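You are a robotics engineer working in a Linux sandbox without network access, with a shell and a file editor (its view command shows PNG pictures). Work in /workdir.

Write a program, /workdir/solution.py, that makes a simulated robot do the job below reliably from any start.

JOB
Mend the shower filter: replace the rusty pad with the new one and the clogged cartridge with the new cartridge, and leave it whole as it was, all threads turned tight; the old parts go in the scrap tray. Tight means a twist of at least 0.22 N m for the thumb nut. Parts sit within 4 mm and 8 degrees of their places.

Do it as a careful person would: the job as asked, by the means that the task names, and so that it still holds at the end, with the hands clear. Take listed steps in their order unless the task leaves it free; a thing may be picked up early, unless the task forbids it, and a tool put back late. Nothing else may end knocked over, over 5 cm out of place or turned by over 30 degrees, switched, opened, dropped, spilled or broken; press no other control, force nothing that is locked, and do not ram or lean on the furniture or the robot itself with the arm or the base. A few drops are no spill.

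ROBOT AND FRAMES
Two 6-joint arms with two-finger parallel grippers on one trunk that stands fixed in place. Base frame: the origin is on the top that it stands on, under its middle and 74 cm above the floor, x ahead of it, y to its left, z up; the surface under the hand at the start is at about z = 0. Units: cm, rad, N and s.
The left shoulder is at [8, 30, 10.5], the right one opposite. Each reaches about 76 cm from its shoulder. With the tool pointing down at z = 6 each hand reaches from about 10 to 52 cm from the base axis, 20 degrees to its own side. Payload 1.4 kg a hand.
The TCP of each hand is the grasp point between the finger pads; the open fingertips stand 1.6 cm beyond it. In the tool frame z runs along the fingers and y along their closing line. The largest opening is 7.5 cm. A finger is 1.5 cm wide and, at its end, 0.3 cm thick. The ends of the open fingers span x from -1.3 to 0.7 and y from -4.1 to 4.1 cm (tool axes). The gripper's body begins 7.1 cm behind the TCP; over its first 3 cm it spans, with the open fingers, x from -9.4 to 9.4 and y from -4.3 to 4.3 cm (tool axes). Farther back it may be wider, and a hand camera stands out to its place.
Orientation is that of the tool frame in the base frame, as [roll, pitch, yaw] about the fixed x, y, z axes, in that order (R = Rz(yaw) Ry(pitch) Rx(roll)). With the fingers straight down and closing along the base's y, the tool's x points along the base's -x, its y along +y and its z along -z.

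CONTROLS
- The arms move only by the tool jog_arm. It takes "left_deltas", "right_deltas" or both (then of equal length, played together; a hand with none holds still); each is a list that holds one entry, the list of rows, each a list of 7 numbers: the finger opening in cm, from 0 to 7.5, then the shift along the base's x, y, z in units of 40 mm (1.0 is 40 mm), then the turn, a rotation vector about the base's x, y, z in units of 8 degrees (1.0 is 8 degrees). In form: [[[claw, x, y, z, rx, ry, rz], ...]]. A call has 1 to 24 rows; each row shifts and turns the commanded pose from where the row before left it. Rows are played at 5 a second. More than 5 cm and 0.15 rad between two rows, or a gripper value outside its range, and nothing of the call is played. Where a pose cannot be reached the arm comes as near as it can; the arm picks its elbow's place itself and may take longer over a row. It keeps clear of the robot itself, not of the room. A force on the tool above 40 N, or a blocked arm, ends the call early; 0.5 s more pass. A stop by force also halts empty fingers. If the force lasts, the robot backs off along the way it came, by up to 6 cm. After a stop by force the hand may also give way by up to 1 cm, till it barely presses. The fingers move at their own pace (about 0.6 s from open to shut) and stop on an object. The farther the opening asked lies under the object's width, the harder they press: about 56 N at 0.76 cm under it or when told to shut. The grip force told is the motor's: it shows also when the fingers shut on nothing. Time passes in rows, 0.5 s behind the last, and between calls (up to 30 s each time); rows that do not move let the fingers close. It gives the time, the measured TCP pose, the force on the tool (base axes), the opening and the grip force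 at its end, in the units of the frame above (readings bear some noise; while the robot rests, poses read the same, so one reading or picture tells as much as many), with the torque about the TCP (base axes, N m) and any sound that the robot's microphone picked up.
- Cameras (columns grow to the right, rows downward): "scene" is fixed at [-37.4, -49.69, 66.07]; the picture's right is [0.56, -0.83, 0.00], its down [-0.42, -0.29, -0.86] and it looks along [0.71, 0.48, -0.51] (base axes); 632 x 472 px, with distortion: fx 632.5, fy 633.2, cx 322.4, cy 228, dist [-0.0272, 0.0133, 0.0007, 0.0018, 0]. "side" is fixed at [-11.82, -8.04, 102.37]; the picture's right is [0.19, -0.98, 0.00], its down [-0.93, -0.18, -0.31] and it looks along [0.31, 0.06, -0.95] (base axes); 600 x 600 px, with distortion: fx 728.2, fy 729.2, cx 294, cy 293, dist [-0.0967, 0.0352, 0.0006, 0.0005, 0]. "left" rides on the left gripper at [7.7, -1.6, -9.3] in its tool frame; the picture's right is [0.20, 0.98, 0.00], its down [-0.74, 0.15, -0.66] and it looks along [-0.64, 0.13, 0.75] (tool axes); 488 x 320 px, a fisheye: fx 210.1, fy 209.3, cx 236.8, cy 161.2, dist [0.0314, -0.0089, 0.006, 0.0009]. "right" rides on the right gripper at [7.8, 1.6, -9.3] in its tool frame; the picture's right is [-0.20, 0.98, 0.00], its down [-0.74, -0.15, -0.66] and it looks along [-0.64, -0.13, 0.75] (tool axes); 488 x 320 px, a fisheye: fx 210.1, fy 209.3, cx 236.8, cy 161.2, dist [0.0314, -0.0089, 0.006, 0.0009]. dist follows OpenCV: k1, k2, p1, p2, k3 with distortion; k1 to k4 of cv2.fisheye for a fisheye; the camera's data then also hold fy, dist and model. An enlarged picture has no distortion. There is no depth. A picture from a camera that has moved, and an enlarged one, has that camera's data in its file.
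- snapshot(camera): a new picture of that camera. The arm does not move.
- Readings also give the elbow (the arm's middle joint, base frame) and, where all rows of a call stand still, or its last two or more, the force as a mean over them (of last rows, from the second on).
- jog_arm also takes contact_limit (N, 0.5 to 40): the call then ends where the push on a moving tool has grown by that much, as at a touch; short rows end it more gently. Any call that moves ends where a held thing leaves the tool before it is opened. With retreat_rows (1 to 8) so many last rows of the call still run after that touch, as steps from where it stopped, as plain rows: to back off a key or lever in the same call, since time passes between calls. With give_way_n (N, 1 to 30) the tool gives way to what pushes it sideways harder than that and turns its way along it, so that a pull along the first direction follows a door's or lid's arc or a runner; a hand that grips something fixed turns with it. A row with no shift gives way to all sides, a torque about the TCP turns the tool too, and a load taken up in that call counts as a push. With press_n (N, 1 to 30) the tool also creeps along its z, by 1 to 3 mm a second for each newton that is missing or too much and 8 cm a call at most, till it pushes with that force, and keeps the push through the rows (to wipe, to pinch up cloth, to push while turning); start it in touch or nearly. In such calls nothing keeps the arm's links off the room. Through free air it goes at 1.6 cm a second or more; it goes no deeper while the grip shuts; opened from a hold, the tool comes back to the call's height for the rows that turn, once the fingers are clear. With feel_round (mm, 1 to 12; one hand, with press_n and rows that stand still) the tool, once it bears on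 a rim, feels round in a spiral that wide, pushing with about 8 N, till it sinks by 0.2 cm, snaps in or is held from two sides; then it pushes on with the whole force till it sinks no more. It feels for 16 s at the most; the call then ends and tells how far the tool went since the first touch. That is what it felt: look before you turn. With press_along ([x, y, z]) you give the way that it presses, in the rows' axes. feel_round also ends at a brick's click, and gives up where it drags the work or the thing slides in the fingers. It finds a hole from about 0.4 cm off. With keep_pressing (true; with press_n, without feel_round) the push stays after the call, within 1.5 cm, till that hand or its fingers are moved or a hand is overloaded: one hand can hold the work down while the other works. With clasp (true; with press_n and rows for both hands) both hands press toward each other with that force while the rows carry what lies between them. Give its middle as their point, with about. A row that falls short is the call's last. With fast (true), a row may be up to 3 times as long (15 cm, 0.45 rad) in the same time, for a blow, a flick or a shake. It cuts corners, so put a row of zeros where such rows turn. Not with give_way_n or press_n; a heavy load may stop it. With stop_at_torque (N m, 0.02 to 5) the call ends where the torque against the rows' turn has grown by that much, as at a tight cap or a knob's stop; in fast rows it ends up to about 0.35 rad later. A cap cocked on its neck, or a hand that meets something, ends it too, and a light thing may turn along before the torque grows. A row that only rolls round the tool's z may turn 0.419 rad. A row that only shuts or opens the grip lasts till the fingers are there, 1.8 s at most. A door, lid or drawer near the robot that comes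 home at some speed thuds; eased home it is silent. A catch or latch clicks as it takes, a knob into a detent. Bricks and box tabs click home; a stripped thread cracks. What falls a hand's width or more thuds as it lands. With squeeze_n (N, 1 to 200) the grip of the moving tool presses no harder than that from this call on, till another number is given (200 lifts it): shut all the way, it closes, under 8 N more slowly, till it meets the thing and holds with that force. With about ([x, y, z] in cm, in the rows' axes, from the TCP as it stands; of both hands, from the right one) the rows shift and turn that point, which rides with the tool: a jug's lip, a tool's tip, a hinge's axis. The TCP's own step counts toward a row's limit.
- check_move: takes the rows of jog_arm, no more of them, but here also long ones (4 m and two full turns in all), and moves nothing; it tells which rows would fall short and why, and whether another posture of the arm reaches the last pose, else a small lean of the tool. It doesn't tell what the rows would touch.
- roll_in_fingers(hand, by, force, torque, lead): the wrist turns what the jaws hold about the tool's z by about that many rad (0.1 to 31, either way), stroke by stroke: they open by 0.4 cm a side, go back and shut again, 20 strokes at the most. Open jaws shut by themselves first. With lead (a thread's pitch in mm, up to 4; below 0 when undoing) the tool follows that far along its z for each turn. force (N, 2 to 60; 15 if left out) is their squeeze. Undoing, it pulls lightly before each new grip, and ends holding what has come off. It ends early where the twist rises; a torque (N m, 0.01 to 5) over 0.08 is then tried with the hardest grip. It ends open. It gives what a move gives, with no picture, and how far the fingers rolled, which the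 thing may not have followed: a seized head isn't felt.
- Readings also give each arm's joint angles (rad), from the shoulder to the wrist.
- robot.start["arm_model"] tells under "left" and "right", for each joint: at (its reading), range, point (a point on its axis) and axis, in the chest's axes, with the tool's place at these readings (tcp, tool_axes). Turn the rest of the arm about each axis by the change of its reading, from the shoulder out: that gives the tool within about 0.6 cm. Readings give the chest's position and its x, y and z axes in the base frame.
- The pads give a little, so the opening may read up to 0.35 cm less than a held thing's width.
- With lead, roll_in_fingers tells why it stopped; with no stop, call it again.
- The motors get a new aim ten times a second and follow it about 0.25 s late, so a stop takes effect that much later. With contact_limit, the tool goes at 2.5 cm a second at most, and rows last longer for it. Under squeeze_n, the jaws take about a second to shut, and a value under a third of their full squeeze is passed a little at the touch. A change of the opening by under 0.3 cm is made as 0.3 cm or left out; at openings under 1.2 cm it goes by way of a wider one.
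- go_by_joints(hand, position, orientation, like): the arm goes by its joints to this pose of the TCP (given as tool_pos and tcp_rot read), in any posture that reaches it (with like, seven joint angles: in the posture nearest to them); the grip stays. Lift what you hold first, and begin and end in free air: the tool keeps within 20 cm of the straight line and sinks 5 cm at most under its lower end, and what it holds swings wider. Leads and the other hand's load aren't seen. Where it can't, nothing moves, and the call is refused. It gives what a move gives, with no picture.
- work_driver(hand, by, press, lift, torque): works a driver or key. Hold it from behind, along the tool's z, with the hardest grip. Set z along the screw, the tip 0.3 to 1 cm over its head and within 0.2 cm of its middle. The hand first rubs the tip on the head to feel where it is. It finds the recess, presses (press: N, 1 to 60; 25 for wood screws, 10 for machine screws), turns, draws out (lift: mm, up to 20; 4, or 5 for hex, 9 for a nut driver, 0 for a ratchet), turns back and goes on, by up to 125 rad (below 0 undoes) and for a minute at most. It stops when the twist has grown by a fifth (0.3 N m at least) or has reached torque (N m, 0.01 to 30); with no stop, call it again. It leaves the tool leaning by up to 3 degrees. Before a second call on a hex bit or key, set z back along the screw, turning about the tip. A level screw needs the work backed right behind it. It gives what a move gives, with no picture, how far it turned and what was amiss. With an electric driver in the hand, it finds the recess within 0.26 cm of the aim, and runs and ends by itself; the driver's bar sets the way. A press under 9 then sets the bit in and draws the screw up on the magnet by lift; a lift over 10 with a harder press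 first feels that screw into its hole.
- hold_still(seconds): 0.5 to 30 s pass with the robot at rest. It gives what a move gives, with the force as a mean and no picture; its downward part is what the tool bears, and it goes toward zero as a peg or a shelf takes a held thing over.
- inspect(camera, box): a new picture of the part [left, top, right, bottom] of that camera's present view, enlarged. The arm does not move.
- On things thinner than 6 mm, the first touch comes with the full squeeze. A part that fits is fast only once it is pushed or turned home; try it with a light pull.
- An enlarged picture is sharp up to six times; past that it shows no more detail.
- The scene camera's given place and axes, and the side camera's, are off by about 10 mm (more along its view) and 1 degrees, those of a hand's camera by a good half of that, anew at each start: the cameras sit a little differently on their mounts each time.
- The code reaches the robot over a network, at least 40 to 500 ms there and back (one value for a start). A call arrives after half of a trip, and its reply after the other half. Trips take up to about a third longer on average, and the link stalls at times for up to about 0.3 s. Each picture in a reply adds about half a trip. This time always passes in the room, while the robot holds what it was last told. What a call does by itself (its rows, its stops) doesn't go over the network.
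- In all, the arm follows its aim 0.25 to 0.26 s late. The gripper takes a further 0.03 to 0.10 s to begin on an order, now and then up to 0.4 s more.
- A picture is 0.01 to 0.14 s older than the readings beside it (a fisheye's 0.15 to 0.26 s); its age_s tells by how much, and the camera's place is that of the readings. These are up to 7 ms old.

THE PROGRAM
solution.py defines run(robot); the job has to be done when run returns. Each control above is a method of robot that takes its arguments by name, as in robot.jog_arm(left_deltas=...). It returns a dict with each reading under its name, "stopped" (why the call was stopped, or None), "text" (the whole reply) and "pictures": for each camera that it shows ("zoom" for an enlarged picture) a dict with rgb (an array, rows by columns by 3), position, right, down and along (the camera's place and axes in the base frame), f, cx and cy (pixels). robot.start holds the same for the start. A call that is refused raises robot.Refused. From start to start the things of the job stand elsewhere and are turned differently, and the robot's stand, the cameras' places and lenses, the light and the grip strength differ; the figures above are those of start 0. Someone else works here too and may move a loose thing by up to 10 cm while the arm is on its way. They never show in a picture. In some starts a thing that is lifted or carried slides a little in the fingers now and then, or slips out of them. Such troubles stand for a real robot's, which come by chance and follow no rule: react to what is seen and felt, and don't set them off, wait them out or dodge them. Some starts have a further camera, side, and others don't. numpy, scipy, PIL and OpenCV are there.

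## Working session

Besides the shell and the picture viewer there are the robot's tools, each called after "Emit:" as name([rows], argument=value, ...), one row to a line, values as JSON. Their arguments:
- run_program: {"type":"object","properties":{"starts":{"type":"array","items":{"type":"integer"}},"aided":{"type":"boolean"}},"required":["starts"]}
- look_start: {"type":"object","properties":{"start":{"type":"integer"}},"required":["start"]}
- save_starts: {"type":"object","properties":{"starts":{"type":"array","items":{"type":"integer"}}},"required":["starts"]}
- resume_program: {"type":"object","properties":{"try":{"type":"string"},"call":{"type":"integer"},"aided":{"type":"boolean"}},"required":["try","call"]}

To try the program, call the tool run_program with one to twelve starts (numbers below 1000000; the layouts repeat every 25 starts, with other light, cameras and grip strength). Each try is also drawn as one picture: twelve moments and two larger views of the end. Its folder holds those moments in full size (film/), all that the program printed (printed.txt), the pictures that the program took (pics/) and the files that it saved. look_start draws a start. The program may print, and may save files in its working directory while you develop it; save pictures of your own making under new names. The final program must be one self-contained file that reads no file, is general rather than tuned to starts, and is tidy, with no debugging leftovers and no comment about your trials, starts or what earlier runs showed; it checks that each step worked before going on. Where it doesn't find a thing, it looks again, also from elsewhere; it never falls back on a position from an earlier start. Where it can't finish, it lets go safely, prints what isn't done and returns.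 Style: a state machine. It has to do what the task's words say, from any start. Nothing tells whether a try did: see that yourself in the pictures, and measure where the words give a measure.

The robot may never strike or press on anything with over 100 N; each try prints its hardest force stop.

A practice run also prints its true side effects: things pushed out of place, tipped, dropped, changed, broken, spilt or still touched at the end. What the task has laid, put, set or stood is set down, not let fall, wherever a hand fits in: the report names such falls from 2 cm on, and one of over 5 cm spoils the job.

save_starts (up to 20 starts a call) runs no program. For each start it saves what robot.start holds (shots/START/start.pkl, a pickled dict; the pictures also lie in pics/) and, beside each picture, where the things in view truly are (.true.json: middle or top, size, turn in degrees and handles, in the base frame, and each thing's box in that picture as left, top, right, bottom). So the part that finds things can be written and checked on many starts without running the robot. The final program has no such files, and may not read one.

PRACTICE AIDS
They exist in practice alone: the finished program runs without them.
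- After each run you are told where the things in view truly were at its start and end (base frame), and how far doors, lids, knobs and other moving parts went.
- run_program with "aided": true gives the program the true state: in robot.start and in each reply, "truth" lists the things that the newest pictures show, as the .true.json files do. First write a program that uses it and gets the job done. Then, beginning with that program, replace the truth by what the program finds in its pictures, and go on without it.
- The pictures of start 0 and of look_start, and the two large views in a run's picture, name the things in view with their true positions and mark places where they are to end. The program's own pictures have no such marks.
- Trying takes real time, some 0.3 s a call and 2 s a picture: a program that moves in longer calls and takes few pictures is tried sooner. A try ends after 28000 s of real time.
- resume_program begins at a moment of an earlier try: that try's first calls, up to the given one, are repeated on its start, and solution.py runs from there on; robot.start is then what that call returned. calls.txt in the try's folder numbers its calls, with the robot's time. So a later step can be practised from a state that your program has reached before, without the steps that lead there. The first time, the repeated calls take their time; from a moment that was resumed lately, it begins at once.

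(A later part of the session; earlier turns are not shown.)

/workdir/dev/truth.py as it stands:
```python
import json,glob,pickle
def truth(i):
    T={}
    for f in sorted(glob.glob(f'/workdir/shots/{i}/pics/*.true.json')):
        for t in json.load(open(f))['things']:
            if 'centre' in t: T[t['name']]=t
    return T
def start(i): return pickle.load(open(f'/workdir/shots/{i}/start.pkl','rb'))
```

```bash
cd /workdir; cut -c1-200 runs/004_start0/printed.txt | head -60; ls runs/004_start0/pics | grep png; python -c "
import cv2,glob,numpy as np
fs=sorted(glob.glob('runs/004_start0/pics/*zoom*.png'))
I=[cv2.imread(f) for f in fs]
cv2.imwrite('view/a.png',np.vstack([np.hstack(I[0:2]),np.hstack(I[2:4])]))
cv2.imwrite('view/b.png',np.hstack([I[4],I[5],I[8]]))
"
```

```text
/workdir/runs/004_start0 True
0.8 0.8 [39.79, 29.55, 10.94] [-3.135, -0.012, -3.142] [-0.2, 0.5, 0.1] 7.49 [] None
t: 0.8
left_tool_pos: [39.79, 29.55, 10.94]
left_tcp_rot: [-3.135, -0.012, -3.142]
left_force: [-0.2, 0.5, 0.1]
left_mean force: [0.04, 0.08, -0.15]
left_torque: [-0.02, 0.01, -0.04]
left_width: 7.49
left_gripper_force: 0.0
left_joint angles: [0.009, 0.442, 0.0, 1.349, 1.365, 1.564, 0.009]
left_elbow: [19.31, 29.89, 34.4]
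right_tool_pos: [39.78, -29.46, 12.03]
right_tcp_rot: [3.133, -0.026, -3.14]
right_force: [0.1, 0.0, 0.1]
right_mean force: [-0.01, -0.3, 0.05]
right_torque: [0.02, 0.0, -0.05]
right_width: 7.49
right_gripper_force: 0.0
right_joint angles: [0.01, 0.456, 0.0, 1.286, 1.424, 1.56, 0.007]
right_elbow: [19.59, -29.88, 34.2]
left joints allow a turn about the tool's z of: [2.094, -2.094]
chest position: [0.01, -0.0, 10.49]
chest axes: [[1.0, 0.0, 0.0], [0.0, 1.0, 0.0], [0.0, 0.0, 1.0]]
['stopped', 'text', 't', 'left_tool_pos', 'left_tcp_rot', 'left_force', 'left_mean force', 'left_torque', 'left_width', 'left_gripper_force', 'left_joint angles', 'left_elbow', 'right_tool_pos', 'righ
0.8 1.6 [39.79, 29.55, 10.94] [-3.135, -0.012, -3.142] [-0.1, 0.8, 0.2] 7.49 [] None
1.0 2.7 [39.75, 29.61, 15.29] [-3.135, 0.005, -3.14] [-2.4, 0.1, -1.5] 7.49 [] None
0.8 3.5 [39.76, 29.6, 15.29] [-3.135, 0.005, -3.14] [-2.1, -0.8, -1.3] 7.49 [] None
1.3 4.9 [27.75, 29.62, 14.92] [-3.135, -0.021, 3.14] [2.1, -0.7, 0.9] 7.49 [] None
1.3 6.6 [27.56, 9.67, 15.24] [-3.126, -0.007, 3.14] [-1.0, 0.8, -1.0] 7.49 [] None
0.8 7.4 [27.66, 9.6, 15.19] [-3.124, -0.007, 3.14] [-0.9, 0.6, -0.5] 7.49 [] None
0.5 8.2 [27.79, 9.51, 15.16] [-3.126, -0.007, 3.14] [-0.9, 1.8, -0.9] 7.49 [] None
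0.5 9.1 [27.92, 9.49, 15.24] [-3.124, -0.007, -3.142] [-1.1, 1.1, -1.0] 7.49 [] None
0.6 9.9 [27.92, 9.49, 15.24] [-3.124, -0.007, -3.142] [-1.4, 0.6, -1.2] 7.49 [] None
0.6 10.7 [28.07, 9.46, 15.21] [-3.124, -0.007, -3.14] [-0.8, -0.2, -0.9] 7.49 [] None
0.6 11.6 [28.09, 9.45, 15.26] [-3.124, -0.007, -3.14] [-1.1, 0.7, 0.0] 7.49 [] None
0.6 12.4 [28.15, 9.52, 15.25] [-3.126, -0.007, -3.14] [-1.3, 0.8, -0.9] 7.49 [] None
0.9 13.3 [28.3, 9.52, 15.2] [-3.126, -0.009, -3.14] [-1.3, 1.4, 0.0] 7.49 [] None
0.5 14.2 [28.25, 9.53, 15.21] [-3.128, -0.011, -3.14] [0.2, 0.7, -0.9] 7.49 [] None
0.6 15.0 [28.23, 9.46, 15.23] [-3.126, -0.009, 3.142] [0.1, 0.3, 0.3] 7.49 [] None
0.5 15.8 [28.22, 9.47, 15.23] [-3.126, -0.009, 3.142] [0.3, -0.7, 0.7] 7.49 [] None
0.5 16.7 [28.22, 9.47, 15.23] [-3.126, -0.009, 3.142] [0.7, -0.9, 0.5] 7.49 [] None
0.6 17.5 [28.19, 9.43, 15.22] [-3.126, -0.01, 3.14] [0.2, -0.6, 0.4] 7.49 [] None
0.9 18.3 [28.12, 9.46, 15.14] [-3.127, -0.012, 3.14] [0.9, -0.4, 0.4] 7.49 [] None
0.6 19.3 [28.01, 9.5, 15.01] [-3.131, -0.016, 3.14] [1.1, -1.1, 1.1] 7.49 [] None
0.6 20.1 [27.86, 9.54, 14.99] [-3.135, -0.019, 3.141] [1.2, -1.8, 0.2] 7.49 [] None
0.6 20.9 [27.79, 9.57, 15.03] [-3.133, -0.019, 3.141] [1.4, -1.1, 1.3] 7.49 [] None
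0.6 21.8 [27.76, 9.52, 15.01] [-3.133, -0.019, 3.141] [1.7, -0.3, 1.1] 7.49 [] None
0.6 22.6 [27.62, 9.57, 14.97] [-3.135, -0.019, 3.141] [0.7, -0.7, 0.9] 7.49 [] None
0.9 23.4 [27.49, 9.48, 14.99] [-3.135, -0.019, 3.141] [0.5, -0.6, 1.5] 7.49 [] None
0.6 24.3 [27.44, 9.56, 15.07] [-3.133, -0.019, 3.141] [0.7, -1.3, 1.1] 7.49 [] None
0.6 25.1 [27.39, 9.65, 14.99] [-3.135, -0.019, 3.141] [0.4, -0.2, 1.3] 7.49 [] None
0.6 26.1 [27.4, 9.69, 15.04] [-3.133, -0.019, -3.14] [1.5, -2.0, 1.4] 7.49 [] None
0.5 26.9 [27.36, 9.73, 15.01] [-3.135, -0.019, -3.14] [0.7, -0.5, 0.4] 7.49 [] None
0.5 27.8 [27.34, 9.84, 14.97] [-3.135, -0.019, -3.138] [0.3, -1.1, 0.4] 7.49 [] None
0.9 28.6 [27.37, 9.89, 14.96] [-3.135, -0.021, -3.14] [0.6, -1.2, 1.3] 7.49 [] None
0.6 29.4 [27.41, 9.96, 15.05] [-3.133, -0.017, -3.14] [1.0, -1.1, 1.0] 7.49 [] None
0.5 30.3 [27.45, 10.03, 15.0] [-3.133, -0.017, -3.14] [0.7, -0.6, 1.4] 7.49 [] None
0.5 31.1 [27.31, 10.12, 14.85] [-3.136, -0.021, -3.14] [-0.7, 0.2, 0.4] 7.49 [] None
0.6 31.9 [27.34, 10.1, 14.8] [-3.135, -0.019, -3.14] [1.4, -1.1, 0.2] 7.49 [] None
000_left.png
000_right.png
000_scene.png
000_side.png
049_zoom.png
052_zoom.png
054_zoom.png
056_zoom.png
057_left.png
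059_zoom.png
060_zoom.png
061_zoom.png
063_zoom.png
064_zoom.png
```

View /workdir/view/a.png

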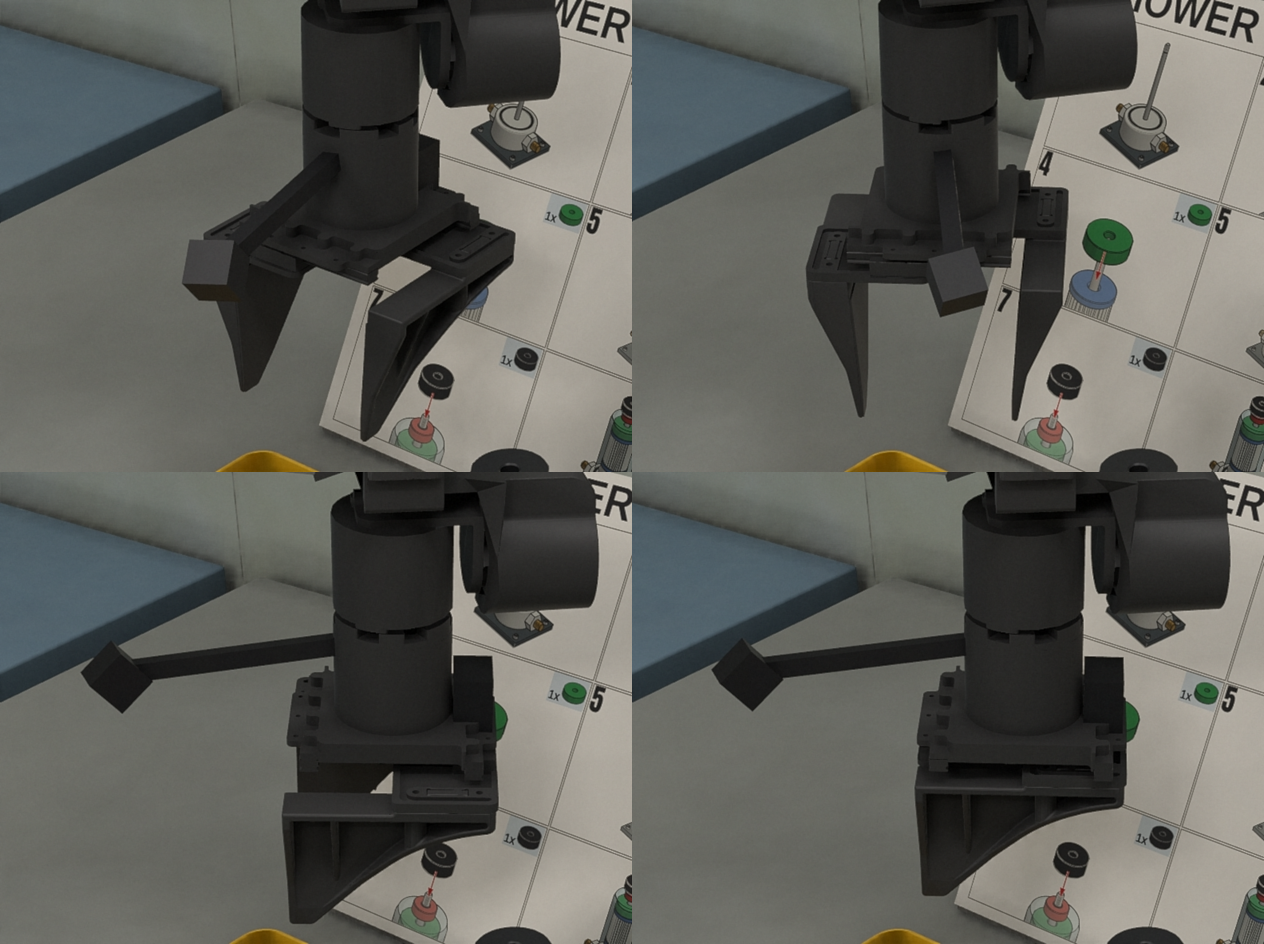

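View /workdir/view/b.png

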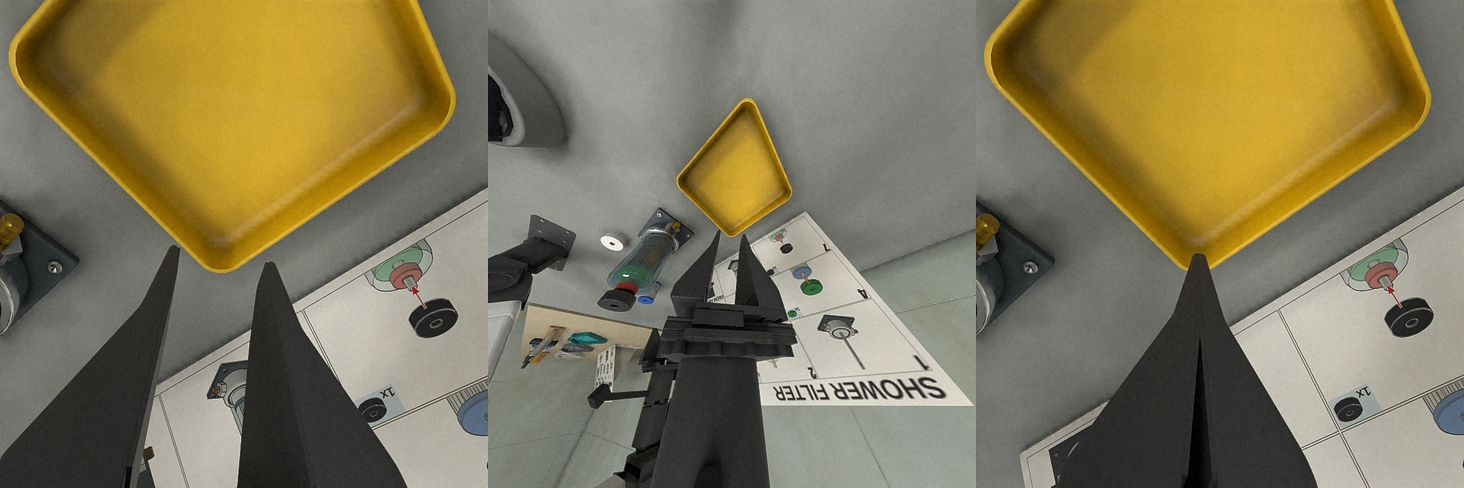

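```bash
cd /workdir; cat > dev/kin.py <<'E'
import numpy as np
from scipy.spatial.transform import Rotation as Rot
J=[0,1,3,4,5,6]
def rotv(v):
    v=np.asarray(v,float); a=np.linalg.norm(v)
    if a<1e-12: return np.eye(3)
    k=v/a; K=np.array([[0,-k[2],k[1]],[k[2],0,-k[0]],[-k[1],k[0],0]])
    return np.eye(3)+np.sin(a)*K+(1-np.cos(a))*K@K
def logR(R): return Rot.from_matrix(R).as_rotvec()
class Kin:
    def __init__(s,start,side):
        m=start['arm_model'][side]; c=np.array(start['chest position']); A=np.array(start['chest axes']).T
        s.q0=np.array(m['at'])[J]; s.lo,s.hi=np.array(m['range'])[J].T
        s.pt=np.array(m['point'])[J]@A.T+c; ax=np.array(m['axis'])[J]@A.T; s.ax=ax/np.linalg.norm(ax,axis=1)[:,None]
        s.p=A@np.array(m['tcp'])+c; s.R=Rot.from_matrix(A@np.array(m['tool_axes']).T).as_matrix()
    def fk(s,q,jac=False):
        R=np.eye(3); t=np.zeros(3); P=[];W=[]
        for i in range(6):
            P.append(R@s.pt[i]+t); W.append(R@s.ax[i])
            Ri=rotv(s.ax[i]*(q[i]-s.q0[i])); t=t+R@(s.pt[i]-Ri@s.pt[i]); R=R@Ri
        p=R@s.p+t
        if not jac: return p,R@s.R
        P=np.array(P);W=np.array(W)
        return p,R@s.R,np.vstack([np.cross(W,p-P).T,W.T]),P
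    def ik(s,p,R,q=None):
        if q is None:
            q=s.q0.copy(); d=p-s.pt[0]; q[0]=np.arctan2(d[1],d[0])*s.ax[0][2]
            _,R0=s.fk(q); q[5]=-np.arctan2(R[:,0]@R0[:,1],R[:,0]@R0[:,0])*s.ax[5][2]
        for _ in range(40):
            pp,RR,Jc,_=s.fk(q,True)
            e=np.r_[p-pp,logR(R@RR.T)*20]; Jc[3:]*=20
            if np.abs(e).max()<1e-3: return q,float(np.minimum(q-s.lo,s.hi-q).min())
            dq=np.linalg.solve(Jc.T@Jc+0.05*np.eye(6),Jc.T@e); q=q+dq*min(1,0.4/np.abs(dq).max())
        return q,-9.
DOWN=np.diag([-1.,1,-1])
def pose(yaw,tilt): return rotv([0,0,yaw])@DOWN@rotv([0,tilt,0])
E
python -c "
import sys; sys.path.insert(0,'dev')
from truth import *; from kin import *
s=start(0); K=Kin(s,'right')
print(K.fk(np.array(s['right_joint angles'])[J]), s['right_tool_pos'])
print(pose(0,0.3))
np.set_printoptions(linewidth=200,precision=1,suppress=True)
def zmax(r,yaw,tilt):
    lo,hi=3,45
    f=lambda z:K.ik(np.array([6+r,-30,z]),pose(np.radians(yaw),np.radians(tilt)))[1]>0
    if not f(lo): return np.nan
    for _ in range(9):
        m=(lo+hi)/2
        if f(m): lo=m
        else: hi=m
    return lo
rs=[18,21,24,27,30,33,36,39,42,46,50]
print('r',rs)
for tilt,yaws in [(0,[0,45,90,110]),(-10,[0,45]),(-20,[0,45]),(-30,[0,30,45]),(-40,[0,30]),(15,[0,60,90,100,110]),(25,[90,100,110]),(35,[80,90,100,110]),(50,[80,90,100]),(70,[70,80,90])]:
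    for yaw in yaws: print(tilt,yaw,np.array([zmax(r,yaw,tilt) for r in rs]))
"
```

```text
(array([ 39.8177989 , -29.44661263,  12.02146601]), array([[-0.99969803, -0.00272477, -0.0244216 ],
       [-0.0029854 ,  0.99993892,  0.01064175],
       [ 0.02439111,  0.01071144, -0.99964511]])) [39.78, -29.46, 12.03]
[[-0.95533649  0.         -0.29552021]
 [ 0.          1.          0.        ]
 [ 0.29552021  0.         -0.95533649]]
r [18, 21, 24, 27, 30, 33, 36, 39, 42, 46, 50]
0 0 [17.6 17.9 17.9 17.5 16.8 15.7 14.2 12.   9.2  3.2  nan]
0 45 [17.4 17.8 17.9 17.7 17.1 16.2 14.8 12.9 10.4  5.4  nan]
0 90 [16.7 17.4 17.8 17.9 17.7 17.1 16.2 14.8 12.9  9.3  3.7]
0 110 [16.1 17.1 17.7 17.9 17.8 17.4 16.7 15.6 13.9 10.9  6.2]
-10 0 [20.7 21.5 21.7 21.7 21.4 20.6 19.5 17.9 15.8 11.8  4.6]
-10 45 [19.5 20.2 20.6 20.6 20.3 19.6 18.5 17.  15.  11.1  4.6]
-20 0 [24.2 25.2 25.8 26.1 26.  25.5 24.7 23.4 21.7 18.5 13.6]
-20 45 [21.5 22.5 23.2 23.4 23.3 22.9 22.1 21.  19.2 16.  11.1]
-30 0 [28.3 29.4 30.2 30.6 30.6 30.3 29.7 28.7 27.3 24.5 20.4]
-30 30 [25.8 27.2 28.1 28.6 28.8 28.5 27.9 27.  25.6 22.9 18.7]
-30 45 [23.  24.6 25.6 26.2 26.4 26.2 25.7 24.7 23.3 20.6 16.5]
-40 0 [32.7 33.9 34.8 35.3 35.4 35.2 34.7 33.8 32.4 29.8 26.3]
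-40 30 [28.4 30.5 31.8 32.5 32.9 32.9 32.4 31.6 30.3 27.9 24.2]
15 0 [13.3 13.  12.4 11.3  9.8  7.8  5.   nan  nan  nan  nan]
15 60 [14.7 15.  14.9 14.5 13.7 12.5 10.8  8.5  5.4  nan  nan]
15 90 [16.1 16.9 17.4 17.6 17.4 16.9 16.  14.6 12.7  9.1  nan]
15 100 [16.5 17.6 18.3 18.8 18.8 18.4 17.7 16.6 15.  11.9  7. ]
15 110 [16.9 18.3 19.2 19.8 20.1 19.9 19.4 18.5 17.1 14.5 10.5]
25 90 [15.2 16.1 16.7 16.9 16.8 16.3 15.5 14.1 12.2  8.3  nan]
25 100 [16.  17.3 18.2 18.8 18.9 18.8 18.2 17.2 15.7 12.8  8. ]
25 110 [16.8 18.4 19.7 20.6 21.  21.1 20.9 20.1 19.  16.7 13. ]
35 80 [13.2 13.6 13.7 13.5 12.9 12.  10.5  8.5  5.6  nan  nan]
35 90 [14.2 15.1 15.6 15.9 15.8 15.3 14.5 13.1 11.1  7.   nan]
35 100 [15.2 16.5 17.6 18.3 18.7 18.7 18.3 17.4 16.1 13.3  8.7]
35 110 [16.3 18.1 19.7 20.9 21.7 22.1 22.1 21.6 20.7 18.8 15.4]
50 80 [10.9 10.8 10.5 10.   9.   7.6  5.5  nan  nan  nan  nan]
50 90 [12.3 12.8 13.3 13.3 13.2 12.6 11.6 10.1  7.8  nan  nan]
50 100 [13.7 14.9 16.  16.8 17.4 17.6 17.5 16.9 15.8 13.3  8.5]
70 70 [4.1 nan nan nan nan nan nan nan nan nan nan]
70 80 [6.5 5.1 3.3 nan nan nan nan nan nan nan nan]
70 90 [8.8 8.2 7.5 6.5 5.1 3.2 nan nan nan nan nan]
```

```bash
cd /workdir; cat > dev/lib0.py <<'E'
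import numpy as np, cv2, pickle, sys
from kin import *
def cam_axes(p): return np.array([p['right'],p['down'],p['along']])
def project(p,X):
    d=(np.atleast_2d(X)-p['position'])@cam_axes(p).T
    x,y=d[:,0]/d[:,2],d[:,1]/d[:,2]; m=p.get('model')
    if m=='fisheye':
        r=np.hypot(d[:,0],d[:,1])+1e-9; t=np.arctan2(r,d[:,2]); k=p['dist']
        td=t*(1+k[0]*t**2+k[1]*t**4+k[2]*t**6+k[3]*t**8); x,y=d[:,0]/r*td,d[:,1]/r*td
    elif m=='radial':
        k1,k2,p1,p2,k3=p['dist']; r2=x*x+y*y; g=1+k1*r2+k2*r2**2+k3*r2**3
        x,y=x*g+2*p1*x*y+p2*(r2+2*x*x),y*g+p1*(r2+2*y*y)+2*p2*x*y
    return np.c_[p['cx']+p['f']*x,p['cy']+p.get('fy',p['f'])*y]
class Arm:
    def __init__(s,robot,side,start=None):
        s.robot=robot; s.side=side; st=start or robot.start; s.K=Kin(st,side); s.log=[]
        pc=st['pictures'][side]; s.take(st); s.lens={k:v for k,v in pc.items() if k!='rgb'}
        s.cp=s.R.T@(pc['position']-s.p); s.cR=cam_axes(pc)@s.R
        s.claw=7.5
        if start is not None: s.take(robot.hold_still(seconds=0.5))
    def take(s,r):
        n=s.side; s.r=r
        s.p=np.array(r[n+'_tool_pos']); s.R=Rot.from_euler('xyz',r[n+'_tcp_rot']).as_matrix(); s.q=np.array(r[n+'_joint angles'])[J]
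        s.F=np.array(r.get(n+'_mean force',r[n+'_force'])); s.T=np.array(r[n+'_torque']); s.w=r[n+'_width']; s.g=r[n+'_gripper_force']
    def jog(s,rows,**k):
        r=s.robot.jog_arm(**{s.side+'_deltas':[[[float(v) for v in row] for row in rows]]},**k); s.take(r); return r
    def shift(s,d,w=(0,0,0),step=2.5,ast=0.13,hold=0,**k):
        d=np.array(d,float); w=np.array(w,float)
        n=max(1,int(np.ceil(max(np.linalg.norm(d)/step,np.linalg.norm(w)/ast))))
        rows=[[s.claw,*(d/n/4),*(np.degrees(w)/n/8)]]*n+[[s.claw,0,0,0,0,0,0]]*hold
        for i in range(0,len(rows),24):
            r=s.jog(rows[i:i+24],**k)
            if r['stopped']: print('STOP',r['stopped']); break
        return r
    def goto(s,p,R,n=2,**k):
        for i in range(n):
            s.shift(np.array(p)-s.p,logR(R@s.R.T),**k)
    def grip(s,w,**k):
        s.claw=w; return s.jog([[w,0,0,0,0,0,0]],**k)
    def cam(s):
        c=dict(s.lens); A=s.cR@s.R.T; c.update(position=s.p+s.R@s.cp,right=A[0],down=A[1],along=A[2]); return c
    def zoom(s,X,rad,tag=''):
        c=s.cam(); X=np.array(X,float); A=cam_axes(c)
        u=project(c,X)[0]; h=max(20,210*np.arctan(rad/np.linalg.norm(X-c['position'])))
        box=[int(max(0,u[0]-h)),int(max(0,u[1]-h)),int(min(488,u[0]+h)),int(min(320,u[1]+h))]
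        r=s.robot.inspect(camera=s.side,box=box); p=r['pictures']['zoom']
        s.log.append(dict(pic=p,p=s.p,R=s.R,q=s.q,w=s.w,tag=tag,truth=r.get('truth'))); return p
    def snap(s,tag=''):
        r=s.robot.snapshot(camera=s.side); p=r['pictures'][s.side]
        s.log.append(dict(pic=p,p=s.p,R=s.R,q=s.q,w=s.w,tag=tag,truth=r.get('truth'))); return p
    def radial(s,X): d=np.array(X)[:2]-s.K.pt[0][:2]; return np.arctan2(d[1],d[0])
    def say(s,t=''): print(t,'t',s.r['t'],'p',s.p,'F',s.F,'T',s.T,'w',s.w,'g',s.g,s.r['stopped'] or '')
    def save(s,n='log.pkl'): pickle.dump(s.log,open(n,'wb'))
rad=np.radians
E
cat > solution.py <<'E'
import sys; sys.path.insert(0,'/workdir/dev')
from lib0 import *
def run(robot):
    a=Arm(robot,'right'); F=np.array([23.5,-5,0]); y0=a.radial(F)
    a.zoom(a.p+a.R@[0,0,1],5,'open')
    a.goto([30,-26,22],pose(0.2,rad(-25)),1)
    for yaw,tilt,z,back in [(0,-25,22,0),(0,-25,19.5,0),(30,-25,20,0),(-30,-25,20,0),(0,-35,27,0),(0,-25,17.5,4),(0,-15,19,2),(0,-10,19,0),(40,-15,19,0),(80,-5,17,0),(108,20,19.5,0)]:
        P=F+[0,0,z]-back*np.array([np.cos(y0),np.sin(y0),0])
        a.goto(P,pose(y0+rad(yaw),rad(tilt))); a.say(f'{yaw} {tilt} {z}'); print(a.q)
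        a.snap(); a.zoom(F+[0,0,6],12,'wide'); a.zoom(F+[0,0,15],3.5,'top')
    a.save()
E
```

```text
(no output)
```

Emit:
run_program(starts=[0], aided=true)

```text
start 0: the program ran to its end; ended at 36 s after 57 calls; force stops 0; side effects: none; picture: runs/005_start0/film.png
truly, at the start (base frame, cm): new pad middle [16.3, -15.0, 1.0], turned -114.0 degrees; new cartridge middle [31.5, -27.7, 3.0], turned -142.0 degrees; spreader disc middle [23.5, -5.0, 12.6], turned -90.0 degrees; filter bell middle [23.5, -5.0, 9.1], turned -90.0 degrees; sealing ring middle [23.5, -5.0, 14.6], turned -90.0 degrees; thumb nut middle [23.5, -5.0, 16.0], turned -90.0 degrees; rusty pad middle [23.5, -5.0, 5.0], turned -90.0 degrees; clogged cartridge middle [23.5, -5.0, 9.0], turned -90.0 degrees; scrap tray top [26.6, 14.3, 0.4], turned -93.0 degrees; scrap tray middle [26.6, 14.3, 1.5], turned -93.0 degrees; leaflet middle [49.4, 1.1, 13.3], turned -93.0 degrees
truly, at the end (base frame, cm): new pad middle [16.3, -15.0, 1.0], turned -114.0 degrees; new cartridge middle [31.5, -27.7, 3.0], turned -142.0 degrees; spreader disc middle [23.5, -5.0, 12.6], turned -90.0 degrees; filter bell middle [23.5, -5.0, 9.1], turned -90.0 degrees; sealing ring middle [23.5, -5.0, 14.6], turned -90.0 degrees; thumb nut middle [23.5, -5.0, 16.0], turned -90.0 degrees; rusty pad middle [23.5, -5.0, 5.0], turned -90.0 degrees; clogged cartridge middle [23.5, -5.0, 9.0], turned -90.0 degrees; scrap tray top [26.6, 14.3, 0.4], turned -93.0 degrees; scrap tray middle [26.6, 14.3, 1.5], turned -93.0 degrees; leaflet middle [49.4, 1.1, 13.3], turned -93.0 degrees
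0 -25 22 t 5.3 p [23.58 -4.78 22.05] F [-0.4 -1.3 -1.7] T [-0.01  0.    0.  ] w 7.49 g 0.1 
[ 0.962 -0.044  1.497  1.246  1.569 -0.005]
0 -25 19.5 t 7.7 p [23.5  -4.93 19.47] F [0.9 2.  1.9] T [-0.01  0.    0.01] w 7.49 g 0.3 
[ 0.96  -0.077  1.637  1.145  1.569 -0.002]
30 -25 20 t 10.7 p [23.51 -5.08 20.06] F [-0.7  0.6 -0.8] T [-0.02  0.   -0.01] w 7.49 g 0.0 
[ 0.904 -0.044  1.574  1.236  1.337 -0.532]
-30 -25 20 t 14.5 p [23.59 -4.95 20.01] F [ 0.4 -0.3  0.2] T [-0.01  0.03  0.03] w 7.49 g 0.1 
[ 1.014 -0.037  1.569  1.236  1.806  0.538]
0 -35 27 t 17.7 p [23.5  -4.99 26.91] F [ 0.5  0.8 -1.2] T [ 0.02  0.   -0.02] w 7.49 g 0.1 
[ 0.96  -0.136  1.431  1.236  1.571  0.002]
0 -25 17.5 t 20.9 p [21.18 -8.26 17.51] F [0.7 0.9 0.3] T [0.01 0.03 0.02] w 7.49 g 0.1 
[ 0.956 -0.246  1.857  1.093  1.562 -0.005]
0 -15 19 t 23.4 p [22.48 -6.58 19.08] F [ 0.3 -0.6 -0.1] T [0.02 0.01 0.02] w 7.49 g 0.0 
[0.962 0.01  1.539 1.328 1.576 0.   ]
0 -10 19 t 25.6 p [23.51 -4.85 19.05] F [0.4 0.9 0.4] T [0.01 0.02 0.  ] w 7.49 g 0.0 
[0.963 0.175 1.356 1.438 1.574 0.002]
40 -15 19 t 28.8 p [23.52 -4.95 18.98] F [1.2 0.6 1.5] T [-0.02  0.   -0.03] w 7.49 g 0.1 
[ 0.962  0.105  1.438  1.4    1.408 -0.684]
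80 -5 17 t 32.1 p [23.43 -5.16 16.96] F [ 0.5 -1.1  0.3] T [ 0.05  0.01 -0.02] w 7.49 g 0.0 
[ 1.054  0.159  1.464  1.501  1.489 -1.307]
108 20 19.5 t 35.1 p [23.48 -5.   19.27] F [ 0.2  1.4 -0.6] T [ 0.    0.   -0.02] w 7.49 g 0.1 
[ 1.29   0.087  1.567  1.501  1.923 -1.552]
```

```bash
cd /workdir; cat > dev/mont.py <<'E'
import cv2,numpy as np
def mont(ims,path,cols=4,size=None):
    ims=[np.ascontiguousarray(i) for i in ims]
    if size: ims=[cv2.resize(i,(size,int(size*i.shape[0]/i.shape[1])),interpolation=cv2.INTER_AREA) for i in ims]
    h=max(i.shape[0] for i in ims); w=max(i.shape[1] for i in ims)
    R=(len(ims)+cols-1)//cols; o=np.zeros((R*h,cols*w,3),np.uint8)
    for k,i in enumerate(ims): o[k//cols*h:k//cols*h+i.shape[0],k%cols*w:k%cols*w+i.shape[1]]=i
    cv2.imwrite('/workdir/view/'+path+'.png',o[...,::-1])
E
cd dev; python -c "
from lib0 import *; from mont import *
L=pickle.load(open('../runs/005_start0/log.pkl','rb'))
ims=[]
t=np.linspace(0,2*np.pi,60)
for k in [0,1,5,10]:
  for e in L[1+3*k:4+3*k]:
    im=e['pic']['rgb'].copy()
    for r,z in [(1.8,16.9),(2.9,4.0)]:
        for u in project(e['pic'],np.c_[23.5+r*np.cos(t),-5+r*np.sin(t),0*t+z]): cv2.circle(im,tuple(int(x) for x in u),1,(255,0,255),-1)
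    ims.append(im)
mont([ims[i] for i in [0,1,2,6,7,8,9,10,11]],'a',3)
"
```

```text
(no output)
```

View /workdir/view/a.png

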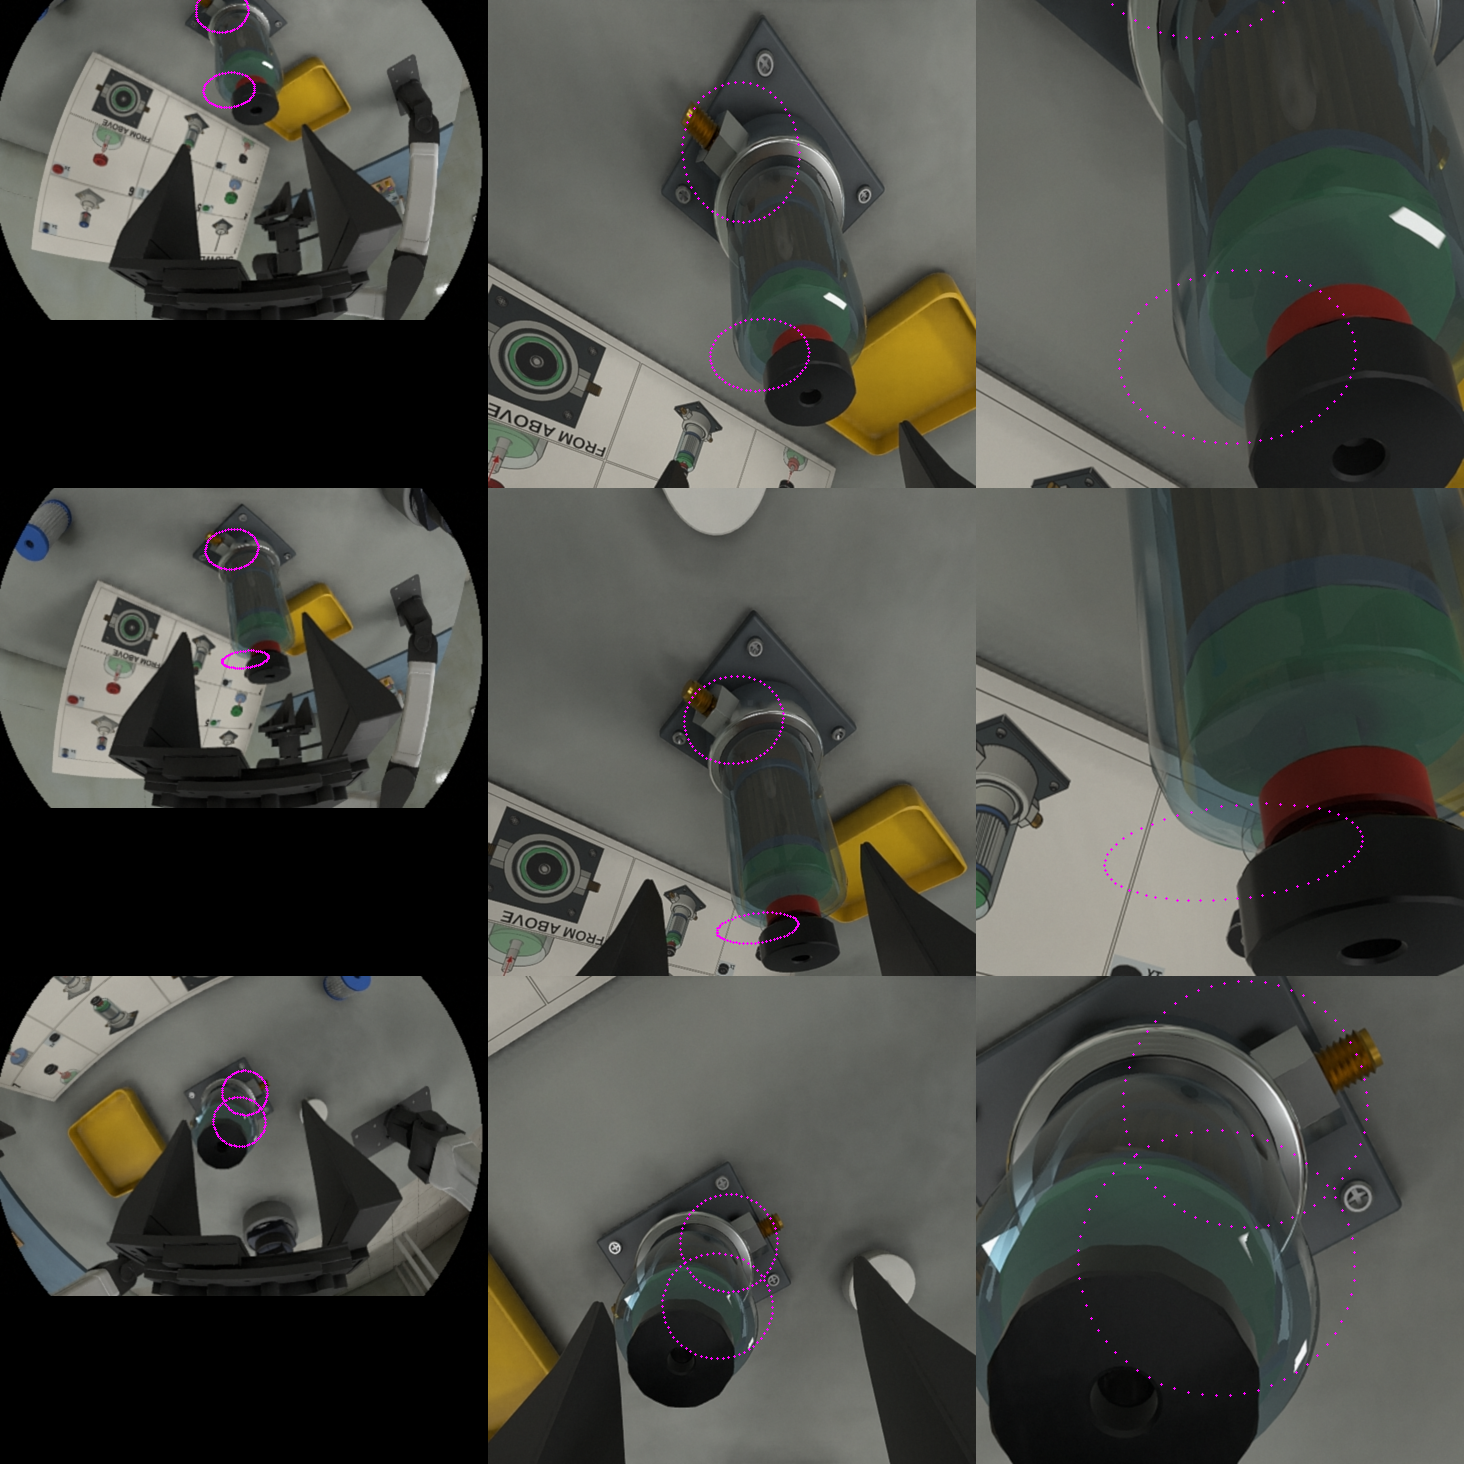

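```bash
cd /workdir/dev; cat > rect.py <<'E'
from lib0 import *; import json
def loadpic(f):
    p={k:(np.array(v) if isinstance(v,list) else v) for k,v in json.load(open(f+'.json')).items()}; p['rgb']=cv2.imread(f+'.png')[...,::-1].copy(); return p
def rectify(p,O,U,V,ext,res=50):
    g=np.arange(-ext*res,ext*res)/res; a,b=np.meshgrid(g,-g)
    X=np.array(O)+a.reshape(-1,1)*np.array(U)+b.reshape(-1,1)*np.array(V); u=project(p,X).astype(np.float32)
    im=cv2.remap(p['rgb'],u[:,0].reshape(a.shape),u[:,1].reshape(a.shape),cv2.INTER_CUBIC)
    return im
def grid(im,res=50):
    im=im.copy(); im[::res,::3]=(255,0,255); im[::3,::res]=(255,0,255); return im
E
python -c "
from rect import *; from mont import *
p=loadpic('../runs/003_start0/pics/008_zoom'); q=loadpic('../runs/003_start0/pics/003_zoom')
g=lambda im:(255*(im/255.)**0.7).astype(np.uint8)
mont([grid(g(rectify(p,[23.5,-5,0.7],[0,-1,0],[1,0,0],9))),grid(g(rectify(q,[23.5,-5,0.7],[0,-1,0],[1,0,0],9)))],'a',2)
"
```

```text
(no output)
```

View /workdir/view/a.png

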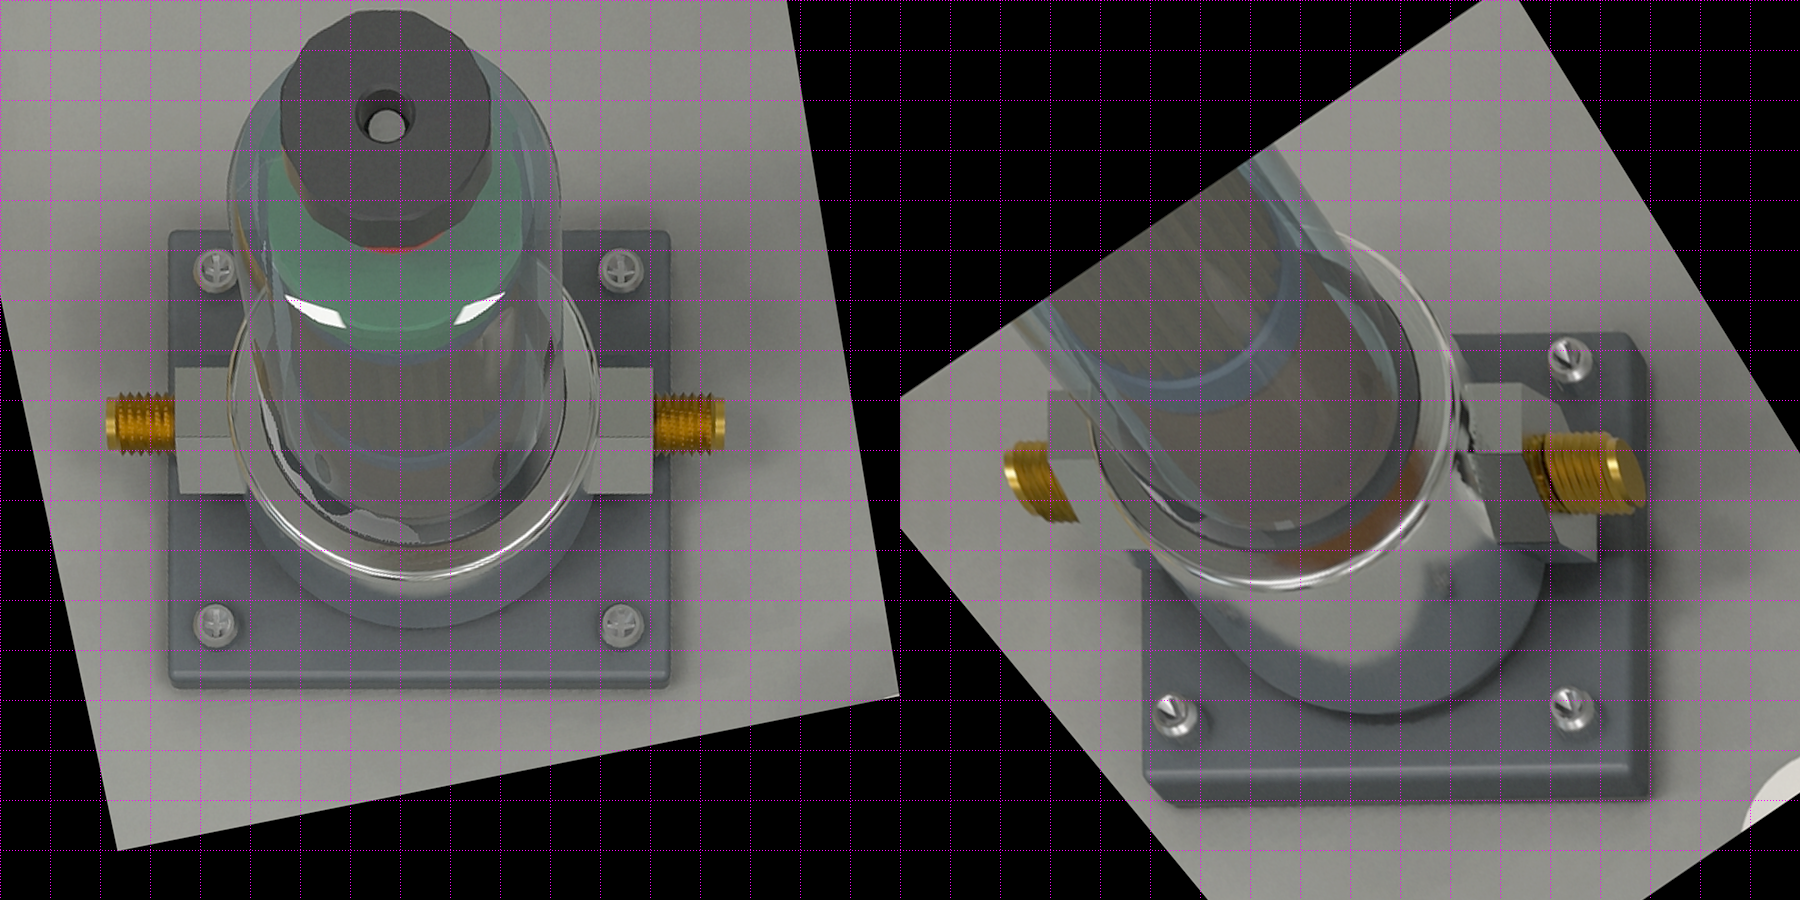

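```bash
cd /workdir; cat > solution.py <<'E'
import sys; sys.path.insert(0,'/workdir/dev')
from lib0 import *
def run(robot):
    a=Arm(robot,'right'); F=np.array([23.5,-5,0]); y0=a.radial(F); u=np.array([np.cos(y0),np.sin(y0),0])
    a.goto([30,-26,22],pose(0.2,rad(-25)),1)
    a.goto(F+[0,0,22]-5*u,pose(y0,rad(-45)),1)
    a.goto(F+[0,0,14]-7*u,pose(y0,rad(-45)),2); a.say()
    a.snap(); 
    r=robot.snapshot(camera='right'); im=r['pictures']['right']['rgb'].astype(int)
    m=(im[...,0]>2*im[...,1])&(im[...,0]>60); m[:,:180]=0; m[:,330:]=0; ys,xs=np.nonzero(m); cx,cy=int(np.median(xs)),int(np.median(ys)); print(cx,cy)
    for h in (26,45,100):
        p=robot.inspect(camera='right',box=[cx-h,cy-h,cx+h,min(320,cy+h)])['pictures']['zoom']; a.log.append(dict(pic=p))
    a.save()
E
```

```text
(no output)
```

Emit:
run_program(starts=[0], aided=true)

```text
start 0: the program ran to its end; ended at 7 s after 9 calls; force stops 0; side effects: none; picture: runs/006_start0/film.png
truly, at the start (base frame, cm): new pad middle [16.3, -15.0, 1.0], turned -114.0 degrees; new cartridge middle [31.5, -27.7, 3.0], turned -142.0 degrees; spreader disc middle [23.5, -5.0, 12.6], turned -90.0 degrees; filter bell middle [23.5, -5.0, 9.1], turned -90.0 degrees; sealing ring middle [23.5, -5.0, 14.6], turned -90.0 degrees; thumb nut middle [23.5, -5.0, 16.0], turned -90.0 degrees; rusty pad middle [23.5, -5.0, 5.0], turned -90.0 degrees; clogged cartridge middle [23.5, -5.0, 9.0], turned -90.0 degrees; scrap tray top [26.6, 14.3, 0.4], turned -93.0 degrees; scrap tray middle [26.6, 14.3, 1.5], turned -93.0 degrees; leaflet middle [49.4, 1.1, 13.3], turned -93.0 degrees
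truly, at the end (base frame, cm): new pad middle [16.3, -15.0, 1.0], turned -114.0 degrees; new cartridge middle [31.5, -27.7, 3.0], turned -142.0 degrees; spreader disc middle [23.5, -5.0, 12.6], turned -90.0 degrees; filter bell middle [23.5, -5.0, 9.1], turned -90.0 degrees; sealing ring middle [23.5, -5.0, 14.6], turned -90.0 degrees; thumb nut middle [23.5, -5.0, 16.0], turned -90.0 degrees; rusty pad middle [23.5, -5.0, 5.0], turned -90.0 degrees; clogged cartridge middle [23.5, -5.0, 9.0], turned -90.0 degrees; scrap tray top [26.6, 14.3, 0.4], turned -93.0 degrees; scrap tray middle [26.6, 14.3, 1.5], turned -93.0 degrees; leaflet middle [49.4, 1.1, 13.3], turned -93.0 degrees
 t 6.3 p [ 19.44 -10.82  13.95] F [0.2 0.9 0.2] T [-0.02  0.02  0.  ] w 7.49 g 0.1 
275 189
```

```bash
cd /workdir/dev; python -c "
from rect import *; from mont import *
L=pickle.load(open('../runs/006_start0/log.pkl','rb'))
g=lambda im:(255*(im/255.)**0.6).astype(np.uint8)
mont([g(e['pic']['rgb'][::-1,::-1]) for e in L[1:]],'a',3,600)
print([(e['pic']['f'],e['pic']['position']) for e in L])
"
```

```text
[(210.1, array([ 11.15, -19.88,  15.07])), (1820.4, array([ 11.15, -19.88,  15.07])), (1044.9, array([ 11.15, -19.88,  15.07])), (394.4, array([ 11.15, -19.88,  15.07]))]
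```

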